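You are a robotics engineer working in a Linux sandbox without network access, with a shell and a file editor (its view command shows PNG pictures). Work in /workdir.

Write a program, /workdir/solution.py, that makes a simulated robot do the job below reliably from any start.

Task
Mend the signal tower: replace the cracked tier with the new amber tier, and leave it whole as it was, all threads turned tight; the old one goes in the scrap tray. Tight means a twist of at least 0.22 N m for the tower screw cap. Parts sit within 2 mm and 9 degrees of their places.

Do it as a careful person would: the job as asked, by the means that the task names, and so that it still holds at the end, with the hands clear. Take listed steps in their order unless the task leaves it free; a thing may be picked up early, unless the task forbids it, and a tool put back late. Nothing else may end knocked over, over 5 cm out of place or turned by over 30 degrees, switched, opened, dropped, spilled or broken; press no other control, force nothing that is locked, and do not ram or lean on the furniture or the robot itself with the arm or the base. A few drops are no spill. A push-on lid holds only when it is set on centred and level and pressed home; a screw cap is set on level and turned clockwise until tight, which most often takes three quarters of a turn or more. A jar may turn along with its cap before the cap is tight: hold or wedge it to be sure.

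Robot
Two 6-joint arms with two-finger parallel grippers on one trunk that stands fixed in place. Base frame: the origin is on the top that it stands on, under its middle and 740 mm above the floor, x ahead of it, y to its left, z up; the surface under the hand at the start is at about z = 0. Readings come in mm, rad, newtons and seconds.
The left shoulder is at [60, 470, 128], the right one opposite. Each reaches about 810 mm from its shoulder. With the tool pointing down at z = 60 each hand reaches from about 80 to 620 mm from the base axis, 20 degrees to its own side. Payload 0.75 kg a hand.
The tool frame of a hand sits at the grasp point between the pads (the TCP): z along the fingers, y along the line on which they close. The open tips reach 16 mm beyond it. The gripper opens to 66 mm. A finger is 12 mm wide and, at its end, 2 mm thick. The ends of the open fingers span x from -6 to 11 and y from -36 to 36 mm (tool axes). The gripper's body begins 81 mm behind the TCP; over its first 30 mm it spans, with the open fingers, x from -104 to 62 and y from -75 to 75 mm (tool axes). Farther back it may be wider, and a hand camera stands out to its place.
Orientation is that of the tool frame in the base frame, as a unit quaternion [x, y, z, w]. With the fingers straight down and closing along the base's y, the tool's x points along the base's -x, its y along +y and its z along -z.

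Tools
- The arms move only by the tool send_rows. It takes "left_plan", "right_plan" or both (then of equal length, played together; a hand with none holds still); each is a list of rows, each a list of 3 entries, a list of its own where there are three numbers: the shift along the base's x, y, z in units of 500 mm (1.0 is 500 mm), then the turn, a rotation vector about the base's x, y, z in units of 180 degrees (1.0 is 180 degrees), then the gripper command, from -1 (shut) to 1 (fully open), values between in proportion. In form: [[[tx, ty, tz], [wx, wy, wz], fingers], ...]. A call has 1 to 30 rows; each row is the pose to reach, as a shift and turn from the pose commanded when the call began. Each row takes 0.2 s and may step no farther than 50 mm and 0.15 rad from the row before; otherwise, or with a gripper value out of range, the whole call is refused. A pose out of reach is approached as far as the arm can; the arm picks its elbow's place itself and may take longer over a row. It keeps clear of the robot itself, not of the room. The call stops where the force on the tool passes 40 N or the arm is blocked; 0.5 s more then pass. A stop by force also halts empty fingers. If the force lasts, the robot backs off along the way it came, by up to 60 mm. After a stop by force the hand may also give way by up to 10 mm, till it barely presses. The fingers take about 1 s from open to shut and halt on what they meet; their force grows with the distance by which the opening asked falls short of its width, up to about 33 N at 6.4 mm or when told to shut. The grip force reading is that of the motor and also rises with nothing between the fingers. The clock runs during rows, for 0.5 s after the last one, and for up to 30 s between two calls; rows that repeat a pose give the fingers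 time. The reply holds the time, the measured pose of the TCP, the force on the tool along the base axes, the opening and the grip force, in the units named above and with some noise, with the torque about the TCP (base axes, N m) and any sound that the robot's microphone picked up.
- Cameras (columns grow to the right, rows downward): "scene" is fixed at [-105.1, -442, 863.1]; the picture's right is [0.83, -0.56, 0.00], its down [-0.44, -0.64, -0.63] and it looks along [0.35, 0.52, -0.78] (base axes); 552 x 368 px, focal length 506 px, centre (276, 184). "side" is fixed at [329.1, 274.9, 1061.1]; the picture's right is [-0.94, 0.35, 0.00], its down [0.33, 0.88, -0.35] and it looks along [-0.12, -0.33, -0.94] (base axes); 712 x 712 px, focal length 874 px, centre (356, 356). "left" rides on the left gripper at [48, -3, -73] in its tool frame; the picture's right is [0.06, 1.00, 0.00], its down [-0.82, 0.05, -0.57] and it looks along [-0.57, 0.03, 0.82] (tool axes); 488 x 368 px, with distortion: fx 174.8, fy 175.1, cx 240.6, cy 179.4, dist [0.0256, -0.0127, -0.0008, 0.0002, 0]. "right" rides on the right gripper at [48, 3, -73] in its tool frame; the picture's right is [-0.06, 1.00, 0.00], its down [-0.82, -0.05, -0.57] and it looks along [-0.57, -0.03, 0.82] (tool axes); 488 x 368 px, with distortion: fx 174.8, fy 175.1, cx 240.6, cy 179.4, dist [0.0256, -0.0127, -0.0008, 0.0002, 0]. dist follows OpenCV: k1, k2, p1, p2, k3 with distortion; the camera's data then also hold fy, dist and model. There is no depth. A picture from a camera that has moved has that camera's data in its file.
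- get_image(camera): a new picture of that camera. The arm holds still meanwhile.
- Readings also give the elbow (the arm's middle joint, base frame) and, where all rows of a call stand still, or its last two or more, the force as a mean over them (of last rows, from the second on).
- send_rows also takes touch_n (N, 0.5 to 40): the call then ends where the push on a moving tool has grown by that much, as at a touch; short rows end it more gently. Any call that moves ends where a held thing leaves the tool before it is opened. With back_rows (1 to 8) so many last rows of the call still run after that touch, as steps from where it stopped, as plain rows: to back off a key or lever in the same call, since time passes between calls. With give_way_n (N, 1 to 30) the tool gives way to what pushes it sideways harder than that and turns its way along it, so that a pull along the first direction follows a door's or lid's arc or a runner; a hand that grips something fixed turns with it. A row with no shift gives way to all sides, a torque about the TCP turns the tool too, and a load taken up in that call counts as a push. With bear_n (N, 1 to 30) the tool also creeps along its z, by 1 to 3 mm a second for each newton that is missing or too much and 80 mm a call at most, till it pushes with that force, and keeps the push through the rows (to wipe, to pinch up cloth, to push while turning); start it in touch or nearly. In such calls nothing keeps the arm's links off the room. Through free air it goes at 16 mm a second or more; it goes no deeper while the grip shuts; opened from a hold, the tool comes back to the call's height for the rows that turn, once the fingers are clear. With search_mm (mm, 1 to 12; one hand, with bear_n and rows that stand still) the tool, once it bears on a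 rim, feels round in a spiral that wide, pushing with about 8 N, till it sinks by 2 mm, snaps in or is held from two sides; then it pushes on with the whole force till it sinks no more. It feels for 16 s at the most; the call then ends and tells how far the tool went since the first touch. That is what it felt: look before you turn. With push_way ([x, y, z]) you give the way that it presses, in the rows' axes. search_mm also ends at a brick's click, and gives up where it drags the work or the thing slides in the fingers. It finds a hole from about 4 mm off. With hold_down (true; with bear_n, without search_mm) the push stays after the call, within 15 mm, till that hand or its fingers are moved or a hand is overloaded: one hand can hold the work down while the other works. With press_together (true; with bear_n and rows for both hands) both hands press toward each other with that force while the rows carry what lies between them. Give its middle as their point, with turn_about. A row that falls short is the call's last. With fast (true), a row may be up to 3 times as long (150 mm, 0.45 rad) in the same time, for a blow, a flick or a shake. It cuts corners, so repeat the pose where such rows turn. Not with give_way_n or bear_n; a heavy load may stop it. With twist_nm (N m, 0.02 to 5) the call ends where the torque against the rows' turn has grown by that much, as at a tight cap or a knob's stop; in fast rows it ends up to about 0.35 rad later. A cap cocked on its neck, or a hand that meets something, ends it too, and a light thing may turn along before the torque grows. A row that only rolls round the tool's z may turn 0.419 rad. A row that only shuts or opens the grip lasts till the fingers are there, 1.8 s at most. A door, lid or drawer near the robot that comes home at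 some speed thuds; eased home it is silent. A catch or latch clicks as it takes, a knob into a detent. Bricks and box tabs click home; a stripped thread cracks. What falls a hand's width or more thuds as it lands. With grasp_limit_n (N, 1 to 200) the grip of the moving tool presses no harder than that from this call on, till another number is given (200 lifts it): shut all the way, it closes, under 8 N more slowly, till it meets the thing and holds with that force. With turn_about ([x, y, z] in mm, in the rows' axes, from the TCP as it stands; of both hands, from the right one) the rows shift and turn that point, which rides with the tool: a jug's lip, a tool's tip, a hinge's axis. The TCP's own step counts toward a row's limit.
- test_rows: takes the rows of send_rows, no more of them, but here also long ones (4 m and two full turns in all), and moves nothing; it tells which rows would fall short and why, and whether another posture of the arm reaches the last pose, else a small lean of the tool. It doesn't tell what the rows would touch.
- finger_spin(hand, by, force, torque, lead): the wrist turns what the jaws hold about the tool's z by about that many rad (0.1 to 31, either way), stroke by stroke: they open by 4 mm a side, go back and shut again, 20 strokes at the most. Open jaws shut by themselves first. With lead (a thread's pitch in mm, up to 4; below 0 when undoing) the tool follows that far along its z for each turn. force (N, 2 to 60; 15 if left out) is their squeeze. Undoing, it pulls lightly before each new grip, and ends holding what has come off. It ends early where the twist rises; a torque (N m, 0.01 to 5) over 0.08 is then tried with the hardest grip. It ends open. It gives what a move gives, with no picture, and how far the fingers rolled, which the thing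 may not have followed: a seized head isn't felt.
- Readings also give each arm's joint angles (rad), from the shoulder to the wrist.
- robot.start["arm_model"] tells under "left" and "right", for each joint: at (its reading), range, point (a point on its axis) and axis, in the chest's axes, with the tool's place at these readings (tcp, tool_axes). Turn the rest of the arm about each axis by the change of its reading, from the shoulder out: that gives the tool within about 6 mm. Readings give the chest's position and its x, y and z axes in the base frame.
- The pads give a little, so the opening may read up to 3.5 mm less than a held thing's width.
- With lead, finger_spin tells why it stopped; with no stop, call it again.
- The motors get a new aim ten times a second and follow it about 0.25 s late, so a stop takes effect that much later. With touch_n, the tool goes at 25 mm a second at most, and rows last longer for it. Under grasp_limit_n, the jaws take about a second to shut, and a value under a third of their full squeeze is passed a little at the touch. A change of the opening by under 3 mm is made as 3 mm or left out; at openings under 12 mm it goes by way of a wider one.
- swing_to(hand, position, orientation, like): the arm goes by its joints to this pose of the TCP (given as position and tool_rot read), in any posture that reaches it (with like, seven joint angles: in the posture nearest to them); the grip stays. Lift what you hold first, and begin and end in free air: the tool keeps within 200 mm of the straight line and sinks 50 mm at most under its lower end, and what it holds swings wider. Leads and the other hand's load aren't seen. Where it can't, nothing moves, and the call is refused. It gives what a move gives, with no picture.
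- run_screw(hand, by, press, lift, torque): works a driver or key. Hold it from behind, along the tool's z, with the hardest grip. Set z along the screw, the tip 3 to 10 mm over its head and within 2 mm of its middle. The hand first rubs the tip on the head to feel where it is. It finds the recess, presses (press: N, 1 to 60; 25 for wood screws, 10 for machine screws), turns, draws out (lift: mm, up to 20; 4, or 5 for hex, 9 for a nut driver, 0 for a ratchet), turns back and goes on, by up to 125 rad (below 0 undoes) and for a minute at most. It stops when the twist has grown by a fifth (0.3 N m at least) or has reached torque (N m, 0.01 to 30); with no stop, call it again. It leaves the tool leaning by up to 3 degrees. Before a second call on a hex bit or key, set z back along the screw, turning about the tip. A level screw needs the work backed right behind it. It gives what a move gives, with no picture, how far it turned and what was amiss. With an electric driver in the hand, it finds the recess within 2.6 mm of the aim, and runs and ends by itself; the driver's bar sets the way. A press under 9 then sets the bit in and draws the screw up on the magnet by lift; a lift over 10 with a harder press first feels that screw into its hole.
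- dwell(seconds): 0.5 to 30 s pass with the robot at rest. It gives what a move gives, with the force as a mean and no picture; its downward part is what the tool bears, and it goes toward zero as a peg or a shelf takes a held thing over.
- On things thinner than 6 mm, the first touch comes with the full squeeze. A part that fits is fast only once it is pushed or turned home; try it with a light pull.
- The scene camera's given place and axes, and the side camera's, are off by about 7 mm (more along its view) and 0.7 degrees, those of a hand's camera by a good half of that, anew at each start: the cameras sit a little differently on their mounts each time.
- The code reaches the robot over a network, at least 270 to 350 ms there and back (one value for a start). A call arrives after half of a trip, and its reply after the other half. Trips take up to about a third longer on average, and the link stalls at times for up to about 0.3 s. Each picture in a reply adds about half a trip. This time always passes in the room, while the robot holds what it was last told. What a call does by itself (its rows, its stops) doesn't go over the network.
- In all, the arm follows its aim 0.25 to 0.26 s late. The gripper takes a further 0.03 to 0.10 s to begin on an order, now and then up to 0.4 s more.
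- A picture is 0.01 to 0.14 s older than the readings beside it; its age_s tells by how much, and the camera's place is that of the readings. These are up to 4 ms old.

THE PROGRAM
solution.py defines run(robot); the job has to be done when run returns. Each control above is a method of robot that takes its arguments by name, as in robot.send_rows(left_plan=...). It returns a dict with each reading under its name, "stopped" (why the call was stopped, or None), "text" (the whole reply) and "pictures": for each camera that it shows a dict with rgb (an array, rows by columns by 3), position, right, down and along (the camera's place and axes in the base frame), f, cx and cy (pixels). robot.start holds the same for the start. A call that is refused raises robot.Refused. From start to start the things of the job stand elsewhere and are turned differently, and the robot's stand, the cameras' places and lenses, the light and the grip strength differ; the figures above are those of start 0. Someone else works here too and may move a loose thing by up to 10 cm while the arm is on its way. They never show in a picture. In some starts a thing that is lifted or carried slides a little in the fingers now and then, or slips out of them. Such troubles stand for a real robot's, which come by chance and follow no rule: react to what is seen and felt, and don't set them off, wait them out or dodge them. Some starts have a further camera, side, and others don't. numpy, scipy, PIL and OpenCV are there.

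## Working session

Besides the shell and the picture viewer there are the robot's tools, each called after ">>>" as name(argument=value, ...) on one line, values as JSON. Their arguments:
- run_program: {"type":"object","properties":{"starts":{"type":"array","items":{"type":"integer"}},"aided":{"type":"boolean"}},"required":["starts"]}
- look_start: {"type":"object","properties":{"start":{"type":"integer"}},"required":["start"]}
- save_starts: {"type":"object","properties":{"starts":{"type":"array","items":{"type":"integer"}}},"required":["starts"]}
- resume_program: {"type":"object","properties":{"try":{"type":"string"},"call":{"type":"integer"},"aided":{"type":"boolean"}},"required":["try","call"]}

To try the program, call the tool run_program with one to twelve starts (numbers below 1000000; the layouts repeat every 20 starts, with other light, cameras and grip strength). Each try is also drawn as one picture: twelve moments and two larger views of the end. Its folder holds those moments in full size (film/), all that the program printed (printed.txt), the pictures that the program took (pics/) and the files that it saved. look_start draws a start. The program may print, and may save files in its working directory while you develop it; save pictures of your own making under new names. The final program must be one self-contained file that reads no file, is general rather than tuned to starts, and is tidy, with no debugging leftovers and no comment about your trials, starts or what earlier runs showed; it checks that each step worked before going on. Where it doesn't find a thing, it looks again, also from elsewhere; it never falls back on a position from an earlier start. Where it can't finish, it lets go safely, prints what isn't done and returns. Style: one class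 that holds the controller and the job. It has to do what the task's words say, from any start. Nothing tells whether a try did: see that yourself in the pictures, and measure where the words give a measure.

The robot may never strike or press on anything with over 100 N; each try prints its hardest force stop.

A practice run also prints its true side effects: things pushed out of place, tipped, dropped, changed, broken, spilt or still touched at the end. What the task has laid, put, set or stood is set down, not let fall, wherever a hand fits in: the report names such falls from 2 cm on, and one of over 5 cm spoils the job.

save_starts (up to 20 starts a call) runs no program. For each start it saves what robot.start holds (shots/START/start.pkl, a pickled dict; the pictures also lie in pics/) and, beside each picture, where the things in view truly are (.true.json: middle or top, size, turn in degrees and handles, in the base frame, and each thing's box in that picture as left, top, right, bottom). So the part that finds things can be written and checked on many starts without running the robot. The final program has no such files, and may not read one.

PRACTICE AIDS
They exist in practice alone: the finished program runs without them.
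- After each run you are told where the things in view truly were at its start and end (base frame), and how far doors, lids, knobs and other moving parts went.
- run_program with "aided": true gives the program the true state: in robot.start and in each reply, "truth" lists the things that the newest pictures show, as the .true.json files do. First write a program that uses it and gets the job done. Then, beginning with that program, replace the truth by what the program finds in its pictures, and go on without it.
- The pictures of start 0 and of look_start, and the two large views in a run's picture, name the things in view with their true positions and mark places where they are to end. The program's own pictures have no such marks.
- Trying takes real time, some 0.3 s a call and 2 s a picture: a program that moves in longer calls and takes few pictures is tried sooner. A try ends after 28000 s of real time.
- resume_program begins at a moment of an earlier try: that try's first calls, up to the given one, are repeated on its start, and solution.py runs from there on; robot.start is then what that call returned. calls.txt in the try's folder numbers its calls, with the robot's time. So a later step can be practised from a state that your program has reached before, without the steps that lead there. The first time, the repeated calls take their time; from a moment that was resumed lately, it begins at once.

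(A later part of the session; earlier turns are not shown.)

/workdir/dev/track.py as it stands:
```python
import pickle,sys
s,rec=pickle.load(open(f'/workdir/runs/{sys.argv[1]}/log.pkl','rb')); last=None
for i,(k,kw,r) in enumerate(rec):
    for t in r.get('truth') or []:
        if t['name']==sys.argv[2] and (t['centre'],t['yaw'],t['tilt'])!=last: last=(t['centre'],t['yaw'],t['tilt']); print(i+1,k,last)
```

>>> run_program(starts=[40,41,42,43,44,45,69,75,39,46,47,50], aided=true)

```text
start 40: the program ran to its end; ended at 716 s after 356 calls; force stops 0; side effects: none; picture: runs/028_start40/film.png
truly, at the start (base frame, mm): green tier middle [220.0, -50.0, 65.0], turned -90.0 degrees; amber tier middle [101.0, -24.0, 23.0], turned 144.0 degrees; red tier middle [220.0, -50.0, 145.0], turned -90.0 degrees; tower screw cap middle [220.0, -50.0, 177.0], turned -90.0 degrees; cracked tier middle [220.0, -50.0, 105.0], turned -90.0 degrees; scrap top [270.0, 190.0, 4.0], turned -87.0 degrees; scrap tray middle [270.0, 190.0, 20.0], turned -87.0 degrees; purple tier middle [330.0, -275.0, 23.0], turned -20.0 degrees; signal tower leaflet middle [551.0, 72.0, 133.0], turned -74.0 degrees; blue tier middle [260.0, -350.0, 23.0], turned -120.0 degrees
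truly, at the end (base frame, mm): green tier middle [220.0, -50.0, 65.0], turned -90.0 degrees; amber tier middle [220.0, -50.0, 105.0], turned -90.0 degrees; red tier middle [220.0, -50.0, 145.0], turned -89.0 degrees; tower screw cap middle [220.0, -50.0, 177.0], turned -144.0 degrees; cracked tier middle [275.0, 183.0, 27.0], turned -25.0 degrees; scrap top [270.0, 190.0, 4.0], turned -87.0 degrees; blue tier middle [260.0, -350.0, 23.0], turned -120.0 degrees; purple tier middle [330.0, -275.0, 23.0], turned -20.0 degrees; scrap tray middle [270.0, 190.0, 20.0], turned -87.0 degrees
Trying again: the cap part is not where it was.
The tower is mended, its cap is tight and the cracked tier is in the scrap tray.
calls 356 t 713.9 cpu 35

start 41: the program ran to its end; ended at 928 s after 495 calls; force stops 0; side effects: none; picture: runs/028_start41/film.png
truly, at the start (base frame, mm): green tier middle [220.0, -100.0, 65.0], turned -90.0 degrees; amber tier middle [328.0, -8.0, 23.0], turned 179.0 degrees; red tier middle [220.0, -100.0, 145.0], turned -90.0 degrees; tower screw cap middle [220.0, -100.0, 177.0], turned -90.0 degrees; cracked tier middle [220.0, -100.0, 105.0], turned -90.0 degrees; scrap top [270.0, 140.0, 4.0], turned -87.0 degrees; purple tier middle [330.0, -325.0, 23.0], turned -20.0 degrees; blue tier middle [260.0, -400.0, 23.0], turned -120.0 degrees
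truly, at the end (base frame, mm): green tier middle [220.0, -100.0, 65.0], turned -95.0 degrees; amber tier middle [220.0, -101.0, 105.0], turned -101.0 degrees; red tier middle [220.0, -101.0, 145.0], turned -106.0 degrees; tower screw cap middle [220.0, -100.0, 178.0], turned 128.0 degrees; cracked tier middle [274.0, 133.0, 27.0], turned 29.0 degrees; scrap top [270.0, 140.0, 4.0], turned -87.0 degrees; blue tier middle [260.0, -400.0, 23.0], turned -120.0 degrees; purple tier middle [330.0, -325.0, 23.0], turned -20.0 degrees; scrap tray middle [270.0, 140.0, 20.0], turned -87.0 degrees
Trying again: the left arm fell short of its aim.
Trying again: the cracked part is not where it was.
Trying again: the cracked part slipped out of the fingers.
Trying again: the amber part does not sit home.
Trying again: the amber part does not sit home.
The tower is mended, its cap is tight and the cracked tier is in the scrap tray.
calls 495 t 925.5 cpu 51

start 42: the program ran to its end; ended at 643 s after 319 calls; force stops 0; side effects: none; picture: runs/028_start42/film.png
truly, at the start (base frame, mm): green tier middle [170.0, -50.0, 65.0], turned -90.0 degrees; amber tier middle [173.0, -144.0, 23.0], turned 23.0 degrees; red tier middle [170.0, -50.0, 145.0], turned -90.0 degrees; tower screw cap middle [170.0, -50.0, 177.0], turned -90.0 degrees; cracked tier middle [170.0, -50.0, 105.0], turned -90.0 degrees; scrap top [220.0, 190.0, 4.0], turned -87.0 degrees; signal tower leaflet middle [494.0, 107.0, 133.0], turned -106.0 degrees; scrap tray middle [220.0, 190.0, 20.0], turned -87.0 degrees; purple tier middle [280.0, -275.0, 23.0], turned -20.0 degrees; blue tier middle [210.0, -350.0, 23.0], turned -120.0 degrees
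truly, at the end (base frame, mm): green tier middle [170.0, -50.0, 65.0], turned -90.0 degrees; amber tier middle [170.0, -50.0, 105.0], turned -90.0 degrees; red tier middle [170.0, -50.0, 145.0], turned -91.0 degrees; tower screw cap middle [170.0, -50.0, 177.0], turned -175.0 degrees; cracked tier middle [223.0, 186.0, 27.0], turned -25.0 degrees; scrap top [220.0, 190.0, 4.0], turned -87.0 degrees; blue tier middle [210.0, -350.0, 23.0], turned -120.0 degrees; purple tier middle [280.0, -275.0, 23.0], turned -20.0 degrees; scrap tray middle [220.0, 190.0, 20.0], turned -87.0 degrees; signal tower leaflet middle [494.0, 107.0, 133.0], turned -106.0 degrees
The tower is mended, its cap is tight and the cracked tier is in the scrap tray.
calls 319 t 640.6 cpu 32

start 43: the program ran to its end; ended at 718 s after 351 calls; force stops 0; side effects: none; picture: runs/028_start43/film.png
truly, at the start (base frame, mm): green tier middle [120.0, -50.0, 65.0], turned -90.0 degrees; amber tier middle [247.0, -53.0, 23.0], turned -155.0 degrees; red tier middle [120.0, -50.0, 145.0], turned -90.0 degrees; tower screw cap middle [120.0, -50.0, 177.0], turned -90.0 degrees; cracked tier middle [120.0, -50.0, 105.0], turned -90.0 degrees; scrap top [170.0, 190.0, 4.0], turned -87.0 degrees; signal tower leaflet middle [415.0, 193.0, 133.0], turned -92.0 degrees; purple tier middle [230.0, -275.0, 23.0], turned -20.0 degrees; scrap tray middle [170.0, 190.0, 20.0], turned -87.0 degrees; blue tier middle [160.0, -350.0, 23.0], turned -120.0 degrees
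truly, at the end (base frame, mm): green tier middle [120.0, -50.0, 65.0], turned -90.0 degrees; amber tier middle [120.0, -50.0, 105.0], turned -90.0 degrees; red tier middle [120.0, -50.0, 145.0], turned -90.0 degrees; tower screw cap middle [120.0, -50.0, 177.0], turned -78.0 degrees; cracked tier middle [165.0, 183.0, 27.0], turned 6.0 degrees; scrap top [170.0, 190.0, 4.0], turned -87.0 degrees; blue tier middle [160.0, -350.0, 23.0], turned -120.0 degrees; purple tier middle [230.0, -275.0, 23.0], turned -20.0 degrees; signal tower leaflet middle [415.0, 193.0, 133.0], turned -92.0 degrees; scrap tray middle [170.0, 190.0, 20.0], turned -87.0 degrees
Trying again: the amber part slipped out of the fingers.
The tower is mended, its cap is tight and the cracked tier is in the scrap tray.
calls 351 t 716.3 cpu 34

start 44: the program ran to its end; ended at 696 s after 359 calls; force stops 0; side effects: none; picture: runs/028_start44/film.png
truly, at the start (base frame, mm): green tier middle [320.0, -100.0, 65.0], turned -90.0 degrees; amber tier middle [127.0, -135.0, 23.0], turned 139.0 degrees; red tier middle [320.0, -100.0, 145.0], turned -90.0 degrees; tower screw cap middle [320.0, -100.0, 177.0], turned -90.0 degrees; cracked tier middle [320.0, -100.0, 105.0], turned -90.0 degrees; scrap top [370.0, 140.0, 4.0], turned -87.0 degrees; purple tier middle [430.0, -325.0, 23.0], turned -20.0 degrees; blue tier middle [360.0, -400.0, 23.0], turned -120.0 degrees
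truly, at the end (base frame, mm): green tier middle [320.0, -100.0, 65.0], turned -90.0 degrees; amber tier middle [320.0, -100.0, 105.0], turned -89.0 degrees; red tier middle [320.0, -100.0, 145.0], turned -90.0 degrees; tower screw cap middle [320.0, -100.0, 177.0], turned -81.0 degrees; cracked tier middle [377.0, 130.0, 27.0], turned -40.0 degrees; scrap top [370.0, 140.0, 4.0], turned -87.0 degrees; blue tier middle [360.0, -400.0, 23.0], turned -120.0 degrees; purple tier middle [430.0, -325.0, 23.0], turned -20.0 degrees; scrap tray middle [370.0, 140.0, 20.0], turned -87.0 degrees
The tower is mended, its cap is tight and the cracked tier is in the scrap tray.
calls 359 t 693.6 cpu 32

start 45: the program ran to its end; ended at 723 s after 371 calls; force stops 0; side effects: none; picture: runs/028_start45/film.png
truly, at the start (base frame, mm): green tier middle [320.0, 50.0, 65.0], turned -90.0 degrees; amber tier middle [169.0, 21.0, 23.0], turned 158.0 degrees; red tier middle [320.0, 50.0, 145.0], turned -90.0 degrees; tower screw cap middle [320.0, 50.0, 177.0], turned -90.0 degrees; cracked tier middle [320.0, 50.0, 105.0], turned -90.0 degrees; scrap top [370.0, 290.0, 4.0], turned -87.0 degrees; scrap tray middle [370.0, 290.0, 20.0], turned -87.0 degrees; blue tier middle [360.0, -250.0, 23.0], turned -120.0 degrees; signal tower leaflet middle [610.0, 254.0, 133.0], turned -97.0 degrees; purple tier middle [430.0, -175.0, 23.0], turned -20.0 degrees
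truly, at the end (base frame, mm): green tier middle [320.0, 50.0, 65.0], turned -90.0 degrees; amber tier middle [320.0, 50.0, 105.0], turned -90.0 degrees; red tier middle [320.0, 50.0, 145.0], turned -90.0 degrees; tower screw cap middle [320.0, 50.0, 177.0], turned -71.0 degrees; cracked tier middle [379.0, 286.0, 27.0], turned 6.0 degrees; scrap top [370.0, 290.0, 4.0], turned -87.0 degrees; blue tier middle [360.0, -250.0, 23.0], turned -120.0 degrees; scrap tray middle [370.0, 290.0, 20.0], turned -87.0 degrees; purple tier middle [430.0, -175.0, 23.0], turned -20.0 degrees; signal tower leaflet middle [610.0, 254.0, 133.0], turned -97.0 degrees
The tower is mended, its cap is tight and the cracked tier is in the scrap tray.
calls 371 t 720.6 cpu 33

start 69: the program ran to its end; ended at 815 s after 437 calls; force stops 0; side effects: none; picture: runs/028_start69/film.png
truly, at the start (base frame, mm): green tier middle [320.0, 0.0, 65.0], turned -90.0 degrees; amber tier middle [360.0, -128.0, 23.0], turned 73.0 degrees; red tier middle [320.0, 0.0, 145.0], turned -90.0 degrees; tower screw cap middle [320.0, 0.0, 177.0], turned -90.0 degrees; cracked tier middle [320.0, 0.0, 105.0], turned -90.0 degrees; scrap top [370.0, 240.0, 4.0], turned -87.0 degrees; scrap tray middle [370.0, 240.0, 20.0], turned -87.0 degrees; purple tier middle [430.0, -225.0, 23.0], turned -20.0 degrees; blue tier middle [360.0, -300.0, 23.0], turned -120.0 degrees
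truly, at the end (base frame, mm): green tier middle [320.0, 0.0, 65.0], turned -90.0 degrees; amber tier middle [320.0, 0.0, 105.0], turned -90.0 degrees; red tier middle [320.0, 0.0, 145.0], turned -89.0 degrees; tower screw cap middle [320.0, 0.0, 177.0], turned -59.0 degrees; cracked tier middle [370.0, 229.0, 27.0], turned -46.0 degrees; scrap top [370.0, 240.0, 4.0], turned -87.0 degrees; blue tier middle [360.0, -300.0, 23.0], turned -120.0 degrees; scrap tray middle [370.0, 240.0, 20.0], turned -87.0 degrees; purple tier middle [430.0, -225.0, 23.0], turned -20.0 degrees
The tower is mended, its cap is tight and the cracked tier is in the scrap tray.
calls 437 t 812.9 cpu 34

start 75: the program ran to its end; ended at 810 s after 428 calls; force stops 0; side effects: none; picture: runs/028_start75/film.png
truly, at the start (base frame, mm): green tier middle [270.0, 0.0, 65.0], turned -90.0 degrees; amber tier middle [289.0, -116.0, 23.0], turned 32.0 degrees; red tier middle [270.0, 0.0, 145.0], turned -90.0 degrees; tower screw cap middle [270.0, 0.0, 177.0], turned -90.0 degrees; cracked tier middle [270.0, 0.0, 105.0], turned -90.0 degrees; scrap top [320.0, 240.0, 4.0], turned -87.0 degrees; purple tier middle [380.0, -225.0, 23.0], turned -20.0 degrees; scrap tray middle [320.0, 240.0, 20.0], turned -87.0 degrees; blue tier middle [310.0, -300.0, 23.0], turned -120.0 degrees; signal tower leaflet middle [535.0, 196.0, 133.0], turned -79.0 degrees
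truly, at the end (base frame, mm): green tier middle [270.0, 0.0, 65.0], turned -90.0 degrees; amber tier middle [270.0, 0.0, 105.0], turned -90.0 degrees; red tier middle [270.0, 0.0, 145.0], turned -90.0 degrees; tower screw cap middle [270.0, 0.0, 177.0], turned 152.0 degrees; cracked tier middle [329.0, 232.0, 27.0], turned 0.0 degrees; scrap top [320.0, 240.0, 4.0], turned -87.0 degrees; blue tier middle [310.0, -300.0, 23.0], turned -120.0 degrees; scrap tray middle [320.0, 240.0, 20.0], turned -87.0 degrees; purple tier middle [380.0, -225.0, 23.0], turned -20.0 degrees; signal tower leaflet middle [535.0, 196.0, 133.0], turned -79.0 degrees
The tower is mended, its cap is tight and the cracked tier is in the scrap tray.
calls 428 t 808.1 cpu 33

start 39: the program ran to its end; ended at 825 s after 392 calls; force stops 0; side effects: none; picture: runs/028_start39/film.png
truly, at the start (base frame, mm): green tier middle [170.0, -100.0, 65.0], turned -90.0 degrees; amber tier middle [119.0, -241.0, 23.0], turned 96.0 degrees; red tier middle [170.0, -100.0, 145.0], turned -90.0 degrees; tower screw cap middle [170.0, -100.0, 177.0], turned -90.0 degrees; cracked tier middle [170.0, -100.0, 105.0], turned -90.0 degrees; scrap top [220.0, 140.0, 4.0], turned -87.0 degrees; purple tier middle [280.0, -325.0, 23.0], turned -20.0 degrees; blue tier middle [210.0, -400.0, 23.0], turned -120.0 degrees; signal tower leaflet middle [498.0, -3.0, 133.0], turned -94.0 degrees
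truly, at the end (base frame, mm): green tier middle [170.0, -100.0, 65.0], turned -90.0 degrees; amber tier middle [170.0, -100.0, 105.0], turned -90.0 degrees; red tier middle [170.0, -100.0, 145.0], turned -87.0 degrees; tower screw cap middle [170.0, -100.0, 177.0], turned 113.0 degrees; cracked tier middle [225.0, 135.0, 27.0], turned -9.0 degrees; scrap top [220.0, 140.0, 4.0], turned -87.0 degrees; purple tier middle [280.0, -325.0, 23.0], turned -20.0 degrees; blue tier middle [210.0, -400.0, 23.0], turned -120.0 degrees; scrap tray middle [220.0, 140.0, 20.0], turned -87.0 degrees
Trying again: the cap part slipped out of the fingers.
The tower is mended, its cap is tight and the cracked tier is in the scrap tray.
calls 392 t 823.3 cpu 34

start 46: the program ran to its end; ended at 720 s after 361 calls; force stops 0; side effects: none; picture: runs/028_start46/film.png
truly, at the start (base frame, mm): green tier middle [270.0, -50.0, 65.0], turned -90.0 degrees; amber tier middle [142.0, -156.0, 23.0], turned -87.0 degrees; red tier middle [270.0, -50.0, 145.0], turned -90.0 degrees; tower screw cap middle [270.0, -50.0, 177.0], turned -90.0 degrees; cracked tier middle [270.0, -50.0, 105.0], turned -90.0 degrees; scrap top [320.0, 190.0, 4.0], turned -87.0 degrees; purple tier middle [380.0, -275.0, 23.0], turned -20.0 degrees; scrap tray middle [320.0, 190.0, 20.0], turned -87.0 degrees; blue tier middle [310.0, -350.0, 23.0], turned -120.0 degrees; signal tower leaflet middle [552.0, 148.0, 133.0], turned -81.0 degrees
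truly, at the end (base frame, mm): green tier middle [270.0, -50.0, 65.0], turned -90.0 degrees; amber tier middle [270.0, -50.0, 105.0], turned -89.0 degrees; red tier middle [270.0, -50.0, 145.0], turned -90.0 degrees; tower screw cap middle [270.0, -50.0, 177.0], turned -141.0 degrees; cracked tier middle [329.0, 185.0, 27.0], turned 6.0 degrees; scrap top [320.0, 190.0, 4.0], turned -87.0 degrees; blue tier middle [310.0, -350.0, 23.0], turned -120.0 degrees; purple tier middle [380.0, -275.0, 23.0], turned -20.0 degrees; scrap tray middle [320.0, 190.0, 20.0], turned -87.0 degrees; signal tower leaflet middle [552.0, 148.0, 133.0], turned -81.0 degrees
The tower is mended, its cap is tight and the cracked tier is in the scrap tray.
calls 361 t 717.9 cpu 32

start 47: the program ran to its end; ended at 671 s after 327 calls; force stops 0; side effects: none; picture: runs/028_start47/film.png
truly, at the start (base frame, mm): green tier middle [220.0, 100.0, 65.0], turned -90.0 degrees; amber tier middle [110.0, 74.0, 23.0], turned 57.0 degrees; red tier middle [220.0, 100.0, 145.0], turned -90.0 degrees; tower screw cap middle [220.0, 100.0, 177.0], turned -90.0 degrees; cracked tier middle [220.0, 100.0, 105.0], turned -90.0 degrees; scrap top [270.0, 340.0, 4.0], turned -87.0 degrees; signal tower leaflet middle [478.0, 300.0, 133.0], turned -84.0 degrees; scrap tray middle [270.0, 340.0, 20.0], turned -87.0 degrees; blue tier middle [260.0, -200.0, 23.0], turned -120.0 degrees
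truly, at the end (base frame, mm): green tier middle [220.0, 100.0, 65.0], turned -90.0 degrees; amber tier middle [220.0, 100.0, 105.0], turned -90.0 degrees; red tier middle [220.0, 100.0, 145.0], turned -90.0 degrees; tower screw cap middle [220.0, 100.0, 177.0], turned -84.0 degrees; cracked tier middle [272.0, 324.0, 27.0], turned 21.0 degrees; scrap top [270.0, 340.0, 4.0], turned -87.0 degrees; scrap tray middle [270.0, 340.0, 20.0], turned -87.0 degrees; blue tier middle [260.0, -200.0, 23.0], turned -120.0 degrees; signal tower leaflet middle [478.0, 300.0, 133.0], turned -84.0 degrees; purple tier middle [330.0, -125.0, 23.0], turned -20.0 degrees
The tower is mended, its cap is tight and the cracked tier is in the scrap tray.
calls 327 t 669.1 cpu 32

start 50: the program ran to its end; ended at 713 s after 360 calls; force stops 0; side effects: none; picture: runs/028_start50/film.png
truly, at the start (base frame, mm): green tier middle [120.0, -50.0, 65.0], turned -90.0 degrees; amber tier middle [12.0, -179.0, 23.0], turned -76.0 degrees; red tier middle [120.0, -50.0, 145.0], turned -90.0 degrees; tower screw cap middle [120.0, -50.0, 177.0], turned -90.0 degrees; cracked tier middle [120.0, -50.0, 105.0], turned -90.0 degrees; scrap top [170.0, 190.0, 4.0], turned -87.0 degrees; purple tier middle [230.0, -275.0, 23.0], turned -20.0 degrees; blue tier middle [160.0, -350.0, 23.0], turned -120.0 degrees; signal tower leaflet middle [456.0, 149.0, 133.0], turned -73.0 degrees; scrap tray middle [170.0, 190.0, 20.0], turned -87.0 degrees
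truly, at the end (base frame, mm): green tier middle [120.0, -50.0, 65.0], turned -90.0 degrees; amber tier middle [120.0, -50.0, 105.0], turned -90.0 degrees; red tier middle [120.0, -50.0, 145.0], turned -90.0 degrees; tower screw cap middle [120.0, -50.0, 177.0], turned -143.0 degrees; cracked tier middle [168.0, 184.0, 27.0], turned 7.0 degrees; scrap top [170.0, 190.0, 4.0], turned -87.0 degrees; purple tier middle [230.0, -275.0, 23.0], turned -20.0 degrees; blue tier middle [160.0, -350.0, 23.0], turned -120.0 degrees; scrap tray middle [170.0, 190.0, 20.0], turned -87.0 degrees; signal tower leaflet middle [456.0, 149.0, 133.0], turned -73.0 degrees
Trying again: the cap part slipped out of the fingers.
Trying again: the cap part slipped out of the fingers.
The tower is mended, its cap is tight and the cracked tier is in the scrap tray.
calls 360 t 711.3 cpu 36
```

```bash
cd /workdir; for n in 'green tier' 'amber tier' 'red tier' 'cracked tier'; do echo $n; python3 dev/track.py 028_start41 "$n" | cut -c1-70; done; grep -n -E "^> bring|EXC" runs/028_start41/out.txt | cut -c1-120
```

```text
green tier
1 swing_to ([220.0, -100.0, 65.0], -90.0, 0)
36 send_rows ([220.0, -100.0, 65.0], -83.0, 0)
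37 send_rows ([220.0, -100.0, 65.0], -84.0, 0)
43 send_rows ([220.0, -100.0, 65.0], -84.0, 1)
44 send_rows ([220.0, -100.0, 65.0], -85.0, 0)
66 send_rows ([220.0, -100.0, 65.0], -84.0, 0)
293 send_rows ([220.0, -100.0, 65.0], -85.0, 0)
469 send_rows ([220.0, -100.0, 65.0], -93.0, 0)
485 send_rows ([220.0, -100.0, 65.0], -94.0, 0)
486 send_rows ([220.0, -100.0, 65.0], -96.0, 1)
487 send_rows ([220.0, -100.0, 65.0], -95.0, 0)
amber tier
1 swing_to ([328.0, -8.0, 23.0], 179.0, 0)
249 send_rows ([330.0, -9.0, 23.0], 180.0, 0)
250 send_rows ([332.0, -4.0, 224.0], 179.0, 13)
251 send_rows ([218.0, -99.0, 233.0], -89.0, 1)
252 send_rows ([224.0, -101.0, 228.0], -89.0, 1)
254 send_rows ([220.0, -100.0, 207.0], -90.0, 0)
256 send_rows ([220.0, -99.0, 207.0], -90.0, 0)
257 send_rows ([221.0, -100.0, 207.0], -90.0, 0)
258 send_rows ([220.0, -100.0, 206.0], -90.0, 0)
259 send_rows ([221.0, -100.0, 205.0], -90.0, 0)
260 send_rows ([221.0, -99.0, 204.0], -90.0, 0)
261 send_rows ([221.0, -99.0, 202.0], -90.0, 0)
262 send_rows ([221.0, -100.0, 199.0], -90.0, 0)
263 send_rows ([221.0, -100.0, 197.0], -90.0, 0)
264 send_rows ([221.0, -100.0, 195.0], -90.0, 0)
265 send_rows ([221.0, -100.0, 194.0], -90.0, 0)
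266 send_rows ([221.0, -100.0, 192.0], -90.0, 0)
267 send_rows ([221.0, -100.0, 189.0], -90.0, 0)
268 send_rows ([221.0, -100.0, 188.0], -90.0, 0)
269 send_rows ([220.0, -100.0, 121.0], -90.0, 1)
270 send_rows ([220.0, -100.0, 118.0], -90.0, 1)
271 send_rows ([220.0, -100.0, 116.0], -90.0, 1)
272 send_rows ([220.0, -100.0, 114.0], -90.0, 1)
273 send_rows ([220.0, -100.0, 113.0], -90.0, 1)
274 send_rows ([220.0, -100.0, 111.0], -90.0, 1)
275 send_rows ([220.0, -100.0, 110.0], -90.0, 1)
276 send_rows ([220.0, -100.0, 110.0], -90.0, 2)
293 send_rows ([220.0, -101.0, 111.0], -83.0, 0)
294 send_rows ([222.0, -99.0, 204.0], -84.0, 1)
295 send_rows ([224.0, -100.0, 230.0], -84.0, 1)
296 send_rows ([221.0, -96.0, 226.0], -84.0, 1)
298 send_rows ([221.0, -98.0, 209.0], -91.0, 1)
300 send_rows ([222.0, -99.0, 204.0], -90.0, 1)
301 send_rows ([222.0, -98.0, 204.0], -90.0, 1)
302 send_rows ([221.0, -99.0, 204.0], -91.0, 1)
304 send_rows ([222.0, -100.0, 205.0], -90.0, 1)
305 send_rows ([221.0, -99.0, 205.0], -91.0, 1)
306 send_rows ([221.0, -99.0, 207.0], -90.0, 1)
307 send_rows ([220.0, -99.0, 207.0], -90.0, 1)
308 send_rows ([220.0, -100.0, 205.0], -90.0, 1)
309 send_rows ([220.0, -100.0, 203.0], -90.0, 1)
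310 send_rows ([220.0, -100.0, 202.0], -90.0, 1)
311 send_rows ([220.0, -99.0, 200.0], -90.0, 1)
312 send_rows ([220.0, -100.0, 198.0], -90.0, 1)
313 send_rows ([220.0, -100.0, 195.0], -90.0, 1)
314 send_rows ([220.0, -99.0, 195.0], -90.0, 1)
315 send_rows ([220.0, -99.0, 193.0], -90.0, 1)
316 send_rows ([221.0, -100.0, 192.0], -90.0, 1)
317 send_rows ([220.0, -100.0, 119.0], -90.0, 1)
318 send_rows ([220.0, -100.0, 117.0], -90.0, 1)
319 send_rows ([220.0, -100.0, 116.0], -90.0, 1)
320 send_rows ([220.0, -100.0, 113.0], -90.0, 2)
321 send_rows ([220.0, -100.0, 112.0], -90.0, 2)
322 send_rows ([220.0, -100.0, 110.0], -90.0, 2)
339 send_rows ([220.0, -100.0, 110.0], -90.0, 0)
340 send_rows ([221.0, -98.0, 206.0], -90.0, 1)
341 send_rows ([221.0, -99.0, 230.0], -90.0, 0)
342 send_rows ([222.0, -98.0, 229.0], -90.0, 0)
343 send_rows ([221.0, -98.0, 226.0], -90.0, 0)
345 send_rows ([221.0, -99.0, 208.0], -90.0, 1)
347 send_rows ([221.0, -99.0, 207.0], -90.0, 1)
348 send_rows ([220.0, -100.0, 206.0], -90.0, 1)
349 send_rows ([220.0, -100.0, 203.0], -90.0, 1)
350 send_rows ([220.0, -100.0, 202.0], -90.0, 1)
352 send_rows ([220.0, -99.0, 197.0], -90.0, 1)
353 send_rows ([221.0, -100.0, 195.0], -90.0, 1)
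354 send_rows ([221.0, -99.0, 194.0], -90.0, 1)
355 send_rows ([221.0, -100.0, 192.0], -90.0, 1)
356 send_rows ([221.0, -100.0, 190.0], -90.0, 1)
357 send_rows ([220.0, -100.0, 133.0], -90.0, 2)
358 send_rows ([220.0, -100.0, 132.0], -90.0, 2)
359 send_rows ([220.0, -100.0, 130.0], -90.0, 2)
360 send_rows ([220.0, -100.0, 129.0], -90.0, 2)
361 send_rows ([220.0, -100.0, 126.0], -90.0, 2)
362 send_rows ([220.0, -100.0, 124.0], -90.0, 2)
363 send_rows ([220.0, -100.0, 123.0], -90.0, 2)
364 send_rows ([220.0, -100.0, 122.0], -90.0, 2)
365 send_rows ([220.0, -100.0, 119.0], -90.0, 2)
366 send_rows ([220.0, -100.0, 116.0], -90.0, 2)
368 send_rows ([220.0, -100.0, 105.0], -88.0, 0)
469 send_rows ([220.0, -100.0, 105.0], -99.0, 0)
485 send_rows ([220.0, -100.0, 105.0], -100.0, 0)
486 send_rows ([220.0, -100.0, 105.0], -102.0, 1)
487 send_rows ([220.0, -101.0, 105.0], -101.0, 0)
red tier
1 swing_to ([220.0, -100.0, 145.0], -90.0, 0)
36 send_rows ([220.0, -100.0, 145.0], -73.0, 0)
43 send_rows ([220.0, -100.0, 145.0], -71.0, 1)
44 send_rows ([220.0, -100.0, 145.0], -74.0, 0)
65 send_rows ([219.0, -100.0, 145.0], -74.0, 0)
66 send_rows ([220.0, -100.0, 145.0], -74.0, 0)
111 send_rows ([221.0, -100.0, 145.0], -77.0, 0)
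112 send_rows ([221.0, -98.0, 202.0], -78.0, 1)
113 send_rows ([222.0, -98.0, 228.0], -78.0, 1)
114 send_rows ([280.0, -256.0, 228.0], 162.0, 0)
116 send_rows ([230.0, -257.0, 229.0], 165.0, 1)
117 send_rows ([229.0, -259.0, 72.0], 166.0, 0)
119 send_rows ([229.0, -259.0, 34.0], 165.0, 1)
120 send_rows ([229.0, -259.0, 33.0], 165.0, 1)
121 send_rows ([229.0, -260.0, 30.0], 165.0, 1)
122 send_rows ([229.0, -259.0, 29.0], 165.0, 1)
123 send_rows ([229.0, -259.0, 27.0], 165.0, 1)
124 send_rows ([229.0, -259.0, 25.0], 165.0, 1)
125 send_rows ([229.0, -258.0, 24.0], 165.0, 1)
126 send_rows ([229.0, -258.0, 23.0], 165.0, 0)
384 send_rows ([228.0, -260.0, 23.0], 165.0, 0)
385 send_rows ([229.0, -258.0, 231.0], 165.0, 1)
386 send_rows ([221.0, -100.0, 226.0], -90.0, 0)
387 send_rows ([221.0, -101.0, 224.0], -90.0, 1)
389 send_rows ([219.0, -99.0, 209.0], -90.0, 1)
391 send_rows ([221.0, -99.0, 205.0], -90.0, 0)
392 send_rows ([221.0, -100.0, 206.0], -90.0, 1)
393 send_rows ([221.0, -100.0, 205.0], -90.0, 1)
394 send_rows ([221.0, -100.0, 204.0], -90.0, 1)
395 send_rows ([221.0, -100.0, 202.0], -90.0, 1)
396 send_rows ([220.0, -100.0, 200.0], -90.0, 1)
397 send_rows ([221.0, -100.0, 198.0], -90.0, 1)
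398 send_rows ([221.0, -100.0, 197.0], -90.0, 1)
399 send_rows ([221.0, -100.0, 194.0], -90.0, 1)
400 send_rows ([221.0, -100.0, 192.0], -90.0, 1)
401 send_rows ([220.0, -100.0, 189.0], -90.0, 1)
402 send_rows ([220.0, -100.0, 158.0], -90.0, 0)
403 send_rows ([220.0, -100.0, 156.0], -90.0, 0)
404 send_rows ([220.0, -100.0, 155.0], -90.0, 0)
405 send_rows ([220.0, -100.0, 153.0], -90.0, 0)
406 send_rows ([220.0, -100.0, 150.0], -90.0, 0)
407 send_rows ([220.0, -101.0, 149.0], -90.0, 0)
408 send_rows ([220.0, -100.0, 146.0], -90.0, 0)
409 send_rows ([220.0, -100.0, 145.0], -90.0, 0)
469 send_rows ([220.0, -100.0, 145.0], -105.0, 0)
484 send_rows ([220.0, -101.0, 145.0], -106.0, 0)
485 send_rows ([220.0, -100.0, 145.0], -106.0, 0)
486 send_rows ([220.0, -100.0, 145.0], -109.0, 1)
487 send_rows ([220.0, -101.0, 145.0], -106.0, 0)
cracked tier
1 swing_to ([220.0, -100.0, 105.0], -90.0, 0)
36 send_rows ([220.0, -100.0, 105.0], -79.0, 0)
43 send_rows ([220.0, -100.0, 105.0], -78.0, 1)
44 send_rows ([220.0, -100.0, 105.0], -79.0, 0)
142 send_rows ([221.0, -100.0, 105.0], -79.0, 0)
143 send_rows ([220.0, -100.0, 180.0], -79.0, 2)
144 send_rows ([221.0, -102.0, 199.0], -79.0, 3)
145 send_rows ([314.0, 132.0, 212.0], 2.0, 25)
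147 send_rows ([279.0, 130.0, 205.0], 2.0, 3)
148 send_rows ([279.0, 130.0, 49.0], 1.0, 2)
150 send_rows ([283.0, 129.0, 27.0], 2.0, 1)
151 send_rows ([283.0, 128.0, 27.0], 2.0, 0)
153 send_rows ([276.0, 127.0, 206.0], 2.0, 1)
154 send_rows ([76.0, 89.0, 208.0], -117.0, 24)
156 send_rows ([93.0, 121.0, 207.0], -118.0, 0)
157 send_rows ([92.0, 122.0, 66.0], -118.0, 0)
158 get_image ([92.0, 122.0, 66.0], -117.0, 0)
159 send_rows ([95.0, 122.0, 32.0], -119.0, 0)
160 send_rows ([95.0, 122.0, 30.0], -119.0, 0)
161 send_rows ([94.0, 121.0, 28.0], -119.0, 0)
162 send_rows ([94.0, 122.0, 26.0], -119.0, 0)
163 send_rows ([93.0, 122.0, 24.0], -120.0, 0)
164 send_rows ([93.0, 122.0, 23.0], -120.0, 0)
165 send_rows ([93.0, 121.0, 23.0], -120.0, 0)
175 send_rows ([41.0, 117.0, 23.0], -120.0, 0)
176 get_image ([12.0, 116.0, 23.0], -119.0, 0)
190 send_rows ([14.0, 115.0, 23.0], -119.0, 0)
191 send_rows ([1.0, 106.0, 23.0], -117.0, 0)
211 send_rows ([-1.0, 105.0, 223.0], -118.0, 0)
212 send_rows ([318.0, 132.0, 231.0], 32.0, 24)
214 send_rows ([272.0, 131.0, 223.0], 29.0, 1)
215 send_rows ([270.0, 134.0, 71.0], 29.0, 0)
217 send_rows ([273.0, 133.0, 36.0], 29.0, 0)
218 send_rows ([273.0, 134.0, 33.0], 29.0, 0)
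219 send_rows ([273.0, 134.0, 31.0], 29.0, 0)
220 send_rows ([273.0, 134.0, 29.0], 29.0, 0)
221 send_rows ([273.0, 134.0, 28.0], 30.0, 0)
222 send_rows ([273.0, 133.0, 27.0], 29.0, 0)
223 send_rows ([274.0, 133.0, 27.0], 29.0, 0)
33:> bring cap table #28 t47
92:> bring red table #101 t226
141:> bring cracked tray #133 t281
176:      EXC RuntimeError('the left arm fell short of its aim')
177:    EXC RuntimeError('the left arm fell short of its aim')
215:    EXC RuntimeError('the cracked part is not where it was')
242:    EXC RuntimeError('the cracked part slipped out of the fingers')
298:> bring amber tower #230 t460
355:    EXC RuntimeError('the amber part does not sit home')
407:    EXC RuntimeError('the amber part does not sit home')
460:> bring red tower #371 t690
513:> bring cap tower #414 t762
591:> bring cracked tray #490 t920
```

View /workdir/runs/028_start41/film.png

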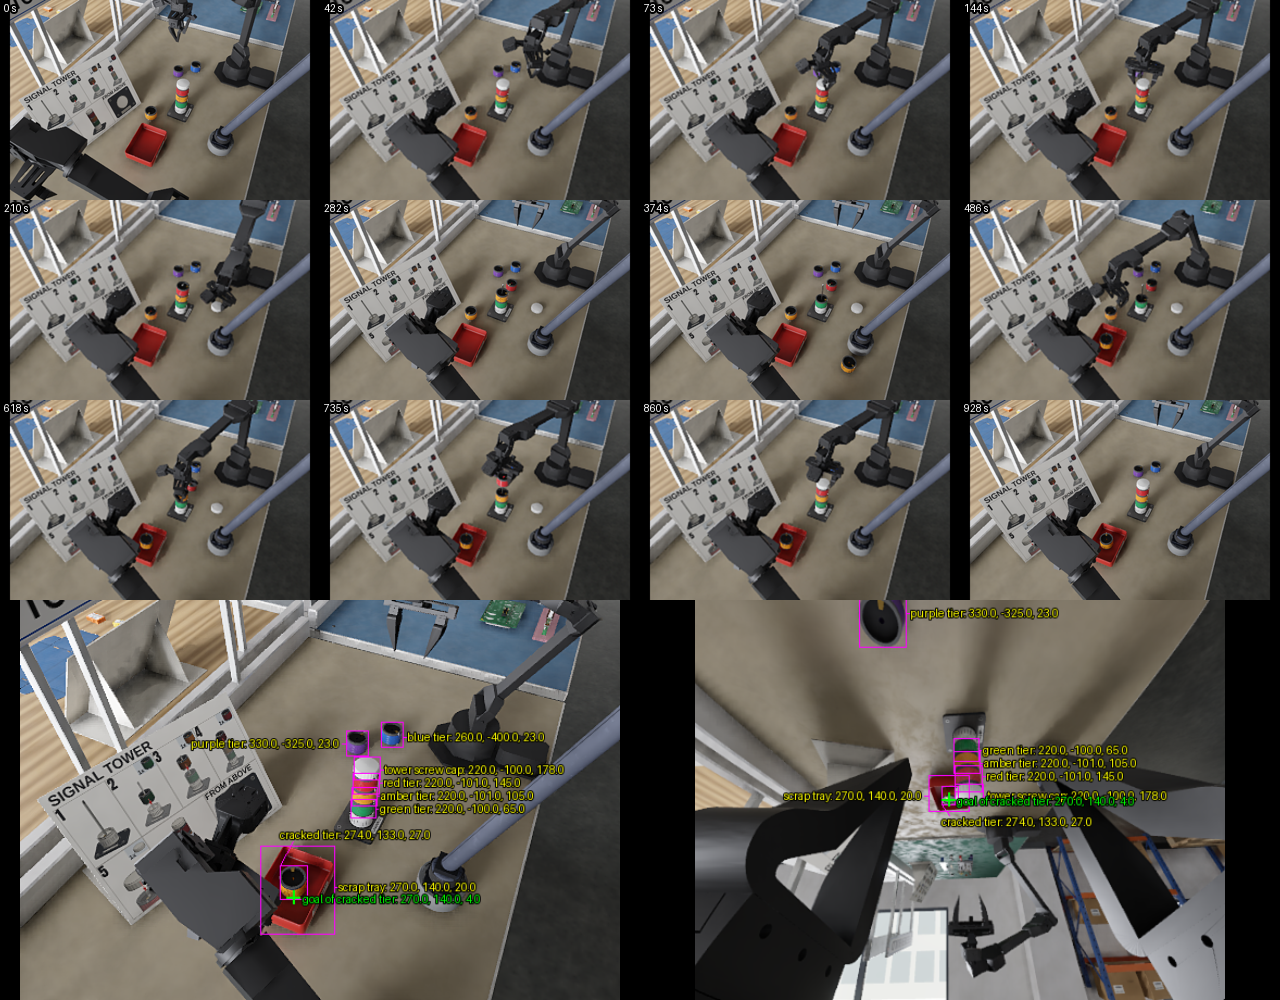

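```bash
cd /workdir; sed -n 1,60p runs/028_start41/out.txt | sed -E 's/^ +//; s/\[ +/[/g; s/ +\]/]/g; s/ +/ /g' | cut -c1-170; echo ...; sed -n 141,180p runs/028_start41/out.txt | sed -E 's/^ +//; s/\[ +/[/g; s/ +\]/]/g; s/ +/ /g' | cut -c1-170
```

```text
> set_up #0 t0
anchor #1 t1.8 l [232.6 341.3 326.5] h-66 l21.0 s0.704 F[5.3 -0.1 5.5] Tz-0.03 w66.0 lag [0.1 0.8 -0. -0.7 0.3 0.5]
anchor #2 t4.3 r [233.2 -339.5 325.9] h66 l21.2 s0.705 F[4.3 2.2 6.1] Tz0.04 w66.0 lag [0.3 1.3 -0.2 -0.4 0.4 0.5]
register f0 left <lamb q0.76 d[-0.6 -2.9 -1.1] [0. -0. -0.]
register f1 right <lamb q0.63 d[3.2 12.4 -7.] [-0. -0. 0.]
move #6 l [225.3 340.5 334.7] h-67 l22.7 s0.704 F[3.7 -2. 3.6] Tz-0.01 w66.0 miss[4.7 -0.5 -4.7][0.7 1.3 0.2]
anchor #7 t11.3 l [229.6 340.5 330.3] h-67 l22.1 s0.703 F[-0.1 -2. 3.2] Tz0.12 w66.0 lag [-0.1 -0.3 0.1 0. -0.1 -0.2]
register f2 left tower q0.88 d[-7.9 32.2 -33.2] [4.4 0.9 -0.2]
move #9 r [226.9 -341.2 333.4] h69 l22.4 s0.705 F[1.1 2.4 -4.8] Tz-0.13 w66.0 miss[3.1 1.2 -3.4][-0.5 1.2 -0.3]
anchor #10 t14.2 r [228.9 -340.9 330.5] h69 l22.0 s0.705 F[-0.7 -1.2 1.5] Tz0.04 w66.0 lag [-0. -0.5 0.2 -0.1 -0.1 0.]
register f3 right tower q0.83 d[1.1 10.6 -25.6] [-3.1 0.4 1.4]
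move #12 l [266. -5.1 296.] h-47 l17.6 s0.959 F[-4.3 10.7 -7.8] Tz-0.04 w66.0 miss[0.1 1.2 4.][-0.4 -0. 0.1]
move #13 l [266.2 -3.6 300.] h-47 l12.4 s0.989 F[-1.4 1.4 -1.1] Tz-0.06 w66.0 miss[-0.1 -0.3 -0.][11.4 4.9 -0.1]
register f4 left tower q0.86 d[3.2 -4.7 6.] [-0.6 0.1 0.9]
move #15 l [143.4 -45. 268.] h47 l13.3 s0.960 F[2.6 -13.3 6.7] Tz-0.04 w66.0 miss[0.2 0.7 2.][-0.2 0.1 0.]
move #16 l [143.6 -43.5 273.5] h47 l8.3 s0.989 F[-1.7 13.5 -8.6] Tz0.05 w66.0 miss[0.1 -0.8 -3.5][8.2 1.4 -0.3]
register f5 left tower q0.85 d[1.9 0.1 0.8] [0. -0.1 0.1]
move #18 l [225. 341. 335.3] h-66 l22.4 s0.705 F[3.5 -2.8 3.] Tz0.11 w66.0 miss[5. -1. -5.3][0.3 1.6 -0.1]
anchor #19 t34.6 l [229.1 340.8 330.9] h-67 l21.9 s0.704 F[-0.2 -0.8 3.1] Tz-0.03 w66.0 lag [0. -0.3 0. -0.2 -0. -0.]
move #20 r [255. -196.2 298.6] h51 l0.3 s0.826 F[-3.3 -6.8 -6.5] Tz0.03 w66.0 miss[-1.1 -0.2 1.4][0.1 -0.2 0.4]
register f6 right tower q0.79 d[1.7 -3.3 -3.] [0.2 0.6 -1.2]
move #22 r [134.3 -144. 270.3] h-51 l0.1 s0.790 F[0.6 -0.7 4.] Tz-0.02 w66.0 miss[0.9 -0.4 -0.3][0.1 -0. -0.3]
register f7 right tower q0.81 d[4.4 -4.4 -2.2] [0.3 0.1 -0.4]
> survey #23 t42
move #24 r [226.2 -342.1 334.1] h66 l21.9 s0.705 F[0.3 2. -5.] Tz-0.16 w66.0 miss[3.8 2.1 -4.1][0.1 1.2 0.3]
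anchor #25 t46.6 r [228.8 -340.9 331.1] h66 l22.0 s0.704 F[-0.6 -0.7 3.9] Tz0.09 w66.0 lag [-0. -0.4 0. -0.1 0. -0.1]
register f8 left tower q0.86 d[-2.5 -7.5 -6.9] [1.2 0.3 -1.]
register f9 right tower q0.80 d[-1.2 5.6 -4.4] [-0.9 -0.2 -0.2]
register f10 scene tower q0.89 d[-2.4 -13.2 2.7] [-0.3 0.3 0.2]
find_tray [280. 132. 0.] yaw90.0 tilt0.0
search_table amber [336. -8. 0.] 0.89
locate amber table [336. -8. 0.] yaw0.0 tilt0.0 TRUE [328.0, -8.0] z0.0 key89 tilt0
> bring cap table #28 t47
locate cap tower [227.8 -99.8 168.] yaw179.9 tilt0.0 TRUE [220.0, -100.0] z168.0 key-180 tilt0
plan cap right -> table [80. -180. 0.] yaw135.0 tilt0.0 from [227.8 -99.8 191.] yaw-75.1 tilt180.0
> inspect right cap #28 t47
move #29 r [234.8 -123.2 246.5] h42 l0.2 s0.830 F[-3.9 -8.5 -5.4] Tz0.06 w66.0 miss[-0.5 -0.8 2.5][0.2 -0. 0.]
register f11 right tower q0.82 d[0.7 4. -3.4] [0.1 -0. -0.8]
register f12 right outli q0.91 d[-0.2 0.9 -1.5] [-0.1 -0.1 0.]
looks_right True
inspect [227.9 -98.3 166.5] yaw179.8 tilt0.0 TRUE [220.0, -100.0] z168.0 key-180 tilt0 tower [228.1 -99.2]
> take right cap #30 t54
move #31 r [227.6 -97.5 212.5] h39 l0.3 s0.823 F[0.6 -1.3 2.5] Tz0.01 w66.0 miss[0.3 -0.8 2.][0.2 -0.2 0.2]
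move #32 r [229.5 -98.3 189.5] h40 l0.1 s0.800 F[0.4 6.2 3.6] Tz-0.02 w66.0 miss[-1.6 0. 0.][-0. 0. -0.3]
settle #34 r [227.9 -97.9 189.5] h39 l0.0 s0.800 F[0.1 0.7 0.6] Tz0.03 w66.0 miss[0. -0.4 0.][-0. 0. 0.]
grip #35 -1 r [225.6 -97.6 189.4] h39 l0.4 s0.800 F[-0.7 0.3 1.7] Tz0.01 w52.8
> unscrew right #35 t62
turn_cap #36 111 made 109 r [226.6 -99.9 188.5] h148 l0.6 s0.798 F[-4.8 -6.4 -1.7] Tz-0.47 w52.9 twist -0.46 T[-8.1 -17.3 46.5]
grip #37 1 r [227.4 -99.2 189.8] h150 l0.4 s0.799 F[-2.2 -4.8 -1.7] Tz-0.02 w65.8
move #39 r [228.9 -97.4 192.3] h-150 l0.5 s0.802 F[-1.8 -2.1 -3.5] Tz0.04 w65.8 miss[-0.8 -1.8 -1.][-0.3 0.3 -0.2]
settle #41 r [228.2 -99.4 190.6] h-150 l0.3 s0.800 F[1.1 3.4 1.3] Tz0.00 w65.8 miss[-0. 0.3 0.7][0.3 0.1 0.1]
grip #42 -1 r [226.3 -99.2 190.6] h-150 l0.2 s0.799 F[-1.3 0.3 2.6] Tz-0.02 w52.9
turn_cap #44 300 made 299 r [237.4 -93. 190.5] h148 l2.3 s0.802 F[13.3 23.9 -5.1] Tz-0.34 w48.6 twist -0.33 T[-36.7 -14.9 32.2]
grip #45 1 r [230.1 -98.6 190.1] h150 l0.5 s0.802 F[2.7 3.8 0.8] Tz-0.03 w65.5
move #47 r [227. -99.2 188.5] h-150 l0.7 s0.800 F[1.8 3.5 -1.6] Tz-0.01 w65.5 miss[1.1 0.1 3.6][0.4 -0.6 0.1]
settle #50 r [228.4 -99.1 193.] h-150 l0.1 s0.802 F[-2.2 -4.1 -4.4] Tz-0.02 w65.5 miss[-0.2 -0.1 -0.9][-0. -0.1 0.1]
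grip #51 -1 r [226.3 -98.5 193.3] h-150 l0.4 s0.802 F[-0.9 1.4 0.2] Tz-0.03 w52.6
turn_cap #53 300 made 299 r [227.6 -99.4 194.1] h149 l0.3 s0.803 F[-1.6 -1.1 -0.3] Tz-0.07 w52.6 twist -0.06 T[-59. -21.2 6.6]
grip #54 1 r [228. -99.6 194.1] h150 l0.3 s0.803 F[-0.9 -3.8 -2.5] Tz-0.05 w65.7
move #56 r [228.7 -99.9 190.9] h-150 l0.5 s0.800 F[0.4 -0.6 -3.] Tz0.02 w65.7 miss[-0.6 0.8 2.][0.1 -0.5 0.4]
...
> bring cracked tray #133 t281
locate cracked tower [231.2 -99.4 82.] yaw179.6 tilt0.0 TRUE [220.0, -100.0] z82.0 key-169 tilt0
plan cracked left -> tray [284. 132. 4.] yaw-105.0 tilt0.0 from [231.2 -99.4 116.] yaw104.6 tilt156.0
> inspect left cracked #133 t281
move #134 l [224.6 -75. 231.8] h-3 l23.2 s0.939 F[-3. 12.3 -6.1] Tz-0.04 w66.0 miss[0.3 -0.2 6.2][-0.8 -0.2 0.1]
move #135 l [225.2 -75.4 167.5] h-3 l23.0 s0.891 F[3.9 -13.6 2.3] Tz0.03 w66.0 miss[-0.3 0.1 6.5][-0.9 -0.3 0.]
register f25 left tower q0.83 d[2.9 -2.4 3.2] [-0.4 -0.5 0.6]
register f26 left outli q0.81 d[0.1 0.6 0.8] [0.1 -0.2 -0.]
key_yaw 10.2
looks_right True
inspect [229.7 -98.4 82.8] yaw-169.9 tilt0.0 TRUE [220.0, -100.0] z82.0 key-169 tilt0 tower [229.7 -99.]
plan cracked left -> tray [284. 132. 4.] yaw-90.0 tilt0.0 from [229.7 -98.4 116.8] yaw100.1 tilt156.0
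> inspect left cracked #136 t291
move #137 l [227.3 -76. 178.3] h-9 l25.0 s0.891 F[-0.4 -1.9 -3.8] Tz0.04 w66.0 miss[-1.9 2.2 -3.5][0.9 0.1 -0.1]
register f27 left tower q0.89 d[0.4 0. 0.8] [-0.1 -0.1 0.7]
register f28 left outli q0.85 d[0.1 0.7 1.1] [0.1 -0.1 -0.]
key_yaw 9.6
looks_right True
inspect [228.7 -98.4 83.1] yaw-170.4 tilt0.0 TRUE [220.0, -100.0] z82.0 key-169 tilt0 tower [228.7 -99.1]
> take left cracked #138 t294
move #139 l [229.8 -98.3 158.] h-9 l23.8 s0.917 F[-3.4 12.4 -3.8] Tz0.00 w66.0 miss[-1. -0.1 1.][-0.2 -0. -0.3]
move #140 l [228.6 -98. 115.] h-10 l23.8 s0.891 F[0.5 -2.6 3.3] Tz0.05 w66.0 miss[0.1 -0.4 2.1][-0.2 0.2 0.3]
settle #141 l [229.3 -98.4 117.5] h-9 l23.8 s0.893 F[-1.5 4.5 -2.1] Tz0.01 w66.0 miss[-0.5 0. -0.4][-0.2 -0.1 -0.3]
grip #142 -1 l [228.1 -98.8 117.7] h-9 l23.9 s0.893 F[-3.3 8.1 0.4] Tz-0.01 w53.1
move #143 l [229.3 -98.2 216.2] h-8 l23.5 s0.959 F[-5. 15. -7.6] Tz-0.02 w53.1 miss[-1.2 -0.6 1.5][-0.4 -0.2 -0.1]
move #144 l [229.9 -100.3 235.5] h-8 l26.5 s0.961 F[3.6 -10.3 2.5] Tz0.00 w53.2 miss[-0.7 2.2 2.5][-0.1 0. -0.1]
> put_in_tray left #144 t306
move #145 l [332.8 134. 245.] h51 l0.6 s0.882 F[6.5 -9.7 2.8] Tz-0.06 w53.1 miss[-0.8 -1.7 -3.][0.5 0.3 -0.2]
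register f29 left outli q0.20 d[9. -0.3 12.8] [0.2 -2. -0.1]
check_held False grip [14.3 0.9 31.6] -> [318.7 134.4 213.4] yaw-89.9 tilt23.6 TRUE [314.0, 132.0] z179.0 key-88 tilt25
> stand left #146 t310
move #147 l [284.4 131.3 240.5] h70 l23.9 s0.775 F[3.7 -7.7 2.4] Tz0.11 w53.1 miss[-0.2 -0. -2.5][0.9 0. -0.4]
move #148 l [283.7 130.1 84.4] h83 l24.1 s0.648 F[-0.3 -2. 2.5] Tz0.14 w53.1 miss[0.6 1.2 -0.8][0.1 0.1 0.3]
register f30 left outli q0.16 d[8. -0.4 7.] [0. -1.7 -0.]
check_held False grip [14.3 0.9 31.6] -> [283.5 130.8 49.8] yaw-90.3 tilt0.2 TRUE [279.0, 130.0] z24.0 key-89 tilt2
EXC RuntimeError('the left arm fell short of its aim')
EXC RuntimeError('the left arm fell short of its aim')
> free_hands #152 t321
> put_on_table left #152 t321
move #153 l [281.5 128.1 238.4] h70 l24.1 s0.769 F[0.3 0.2 -5.] Tz-0.08 w53.2 miss[6.3 0.4 -0.4][0.4 -1. 0.4]
```

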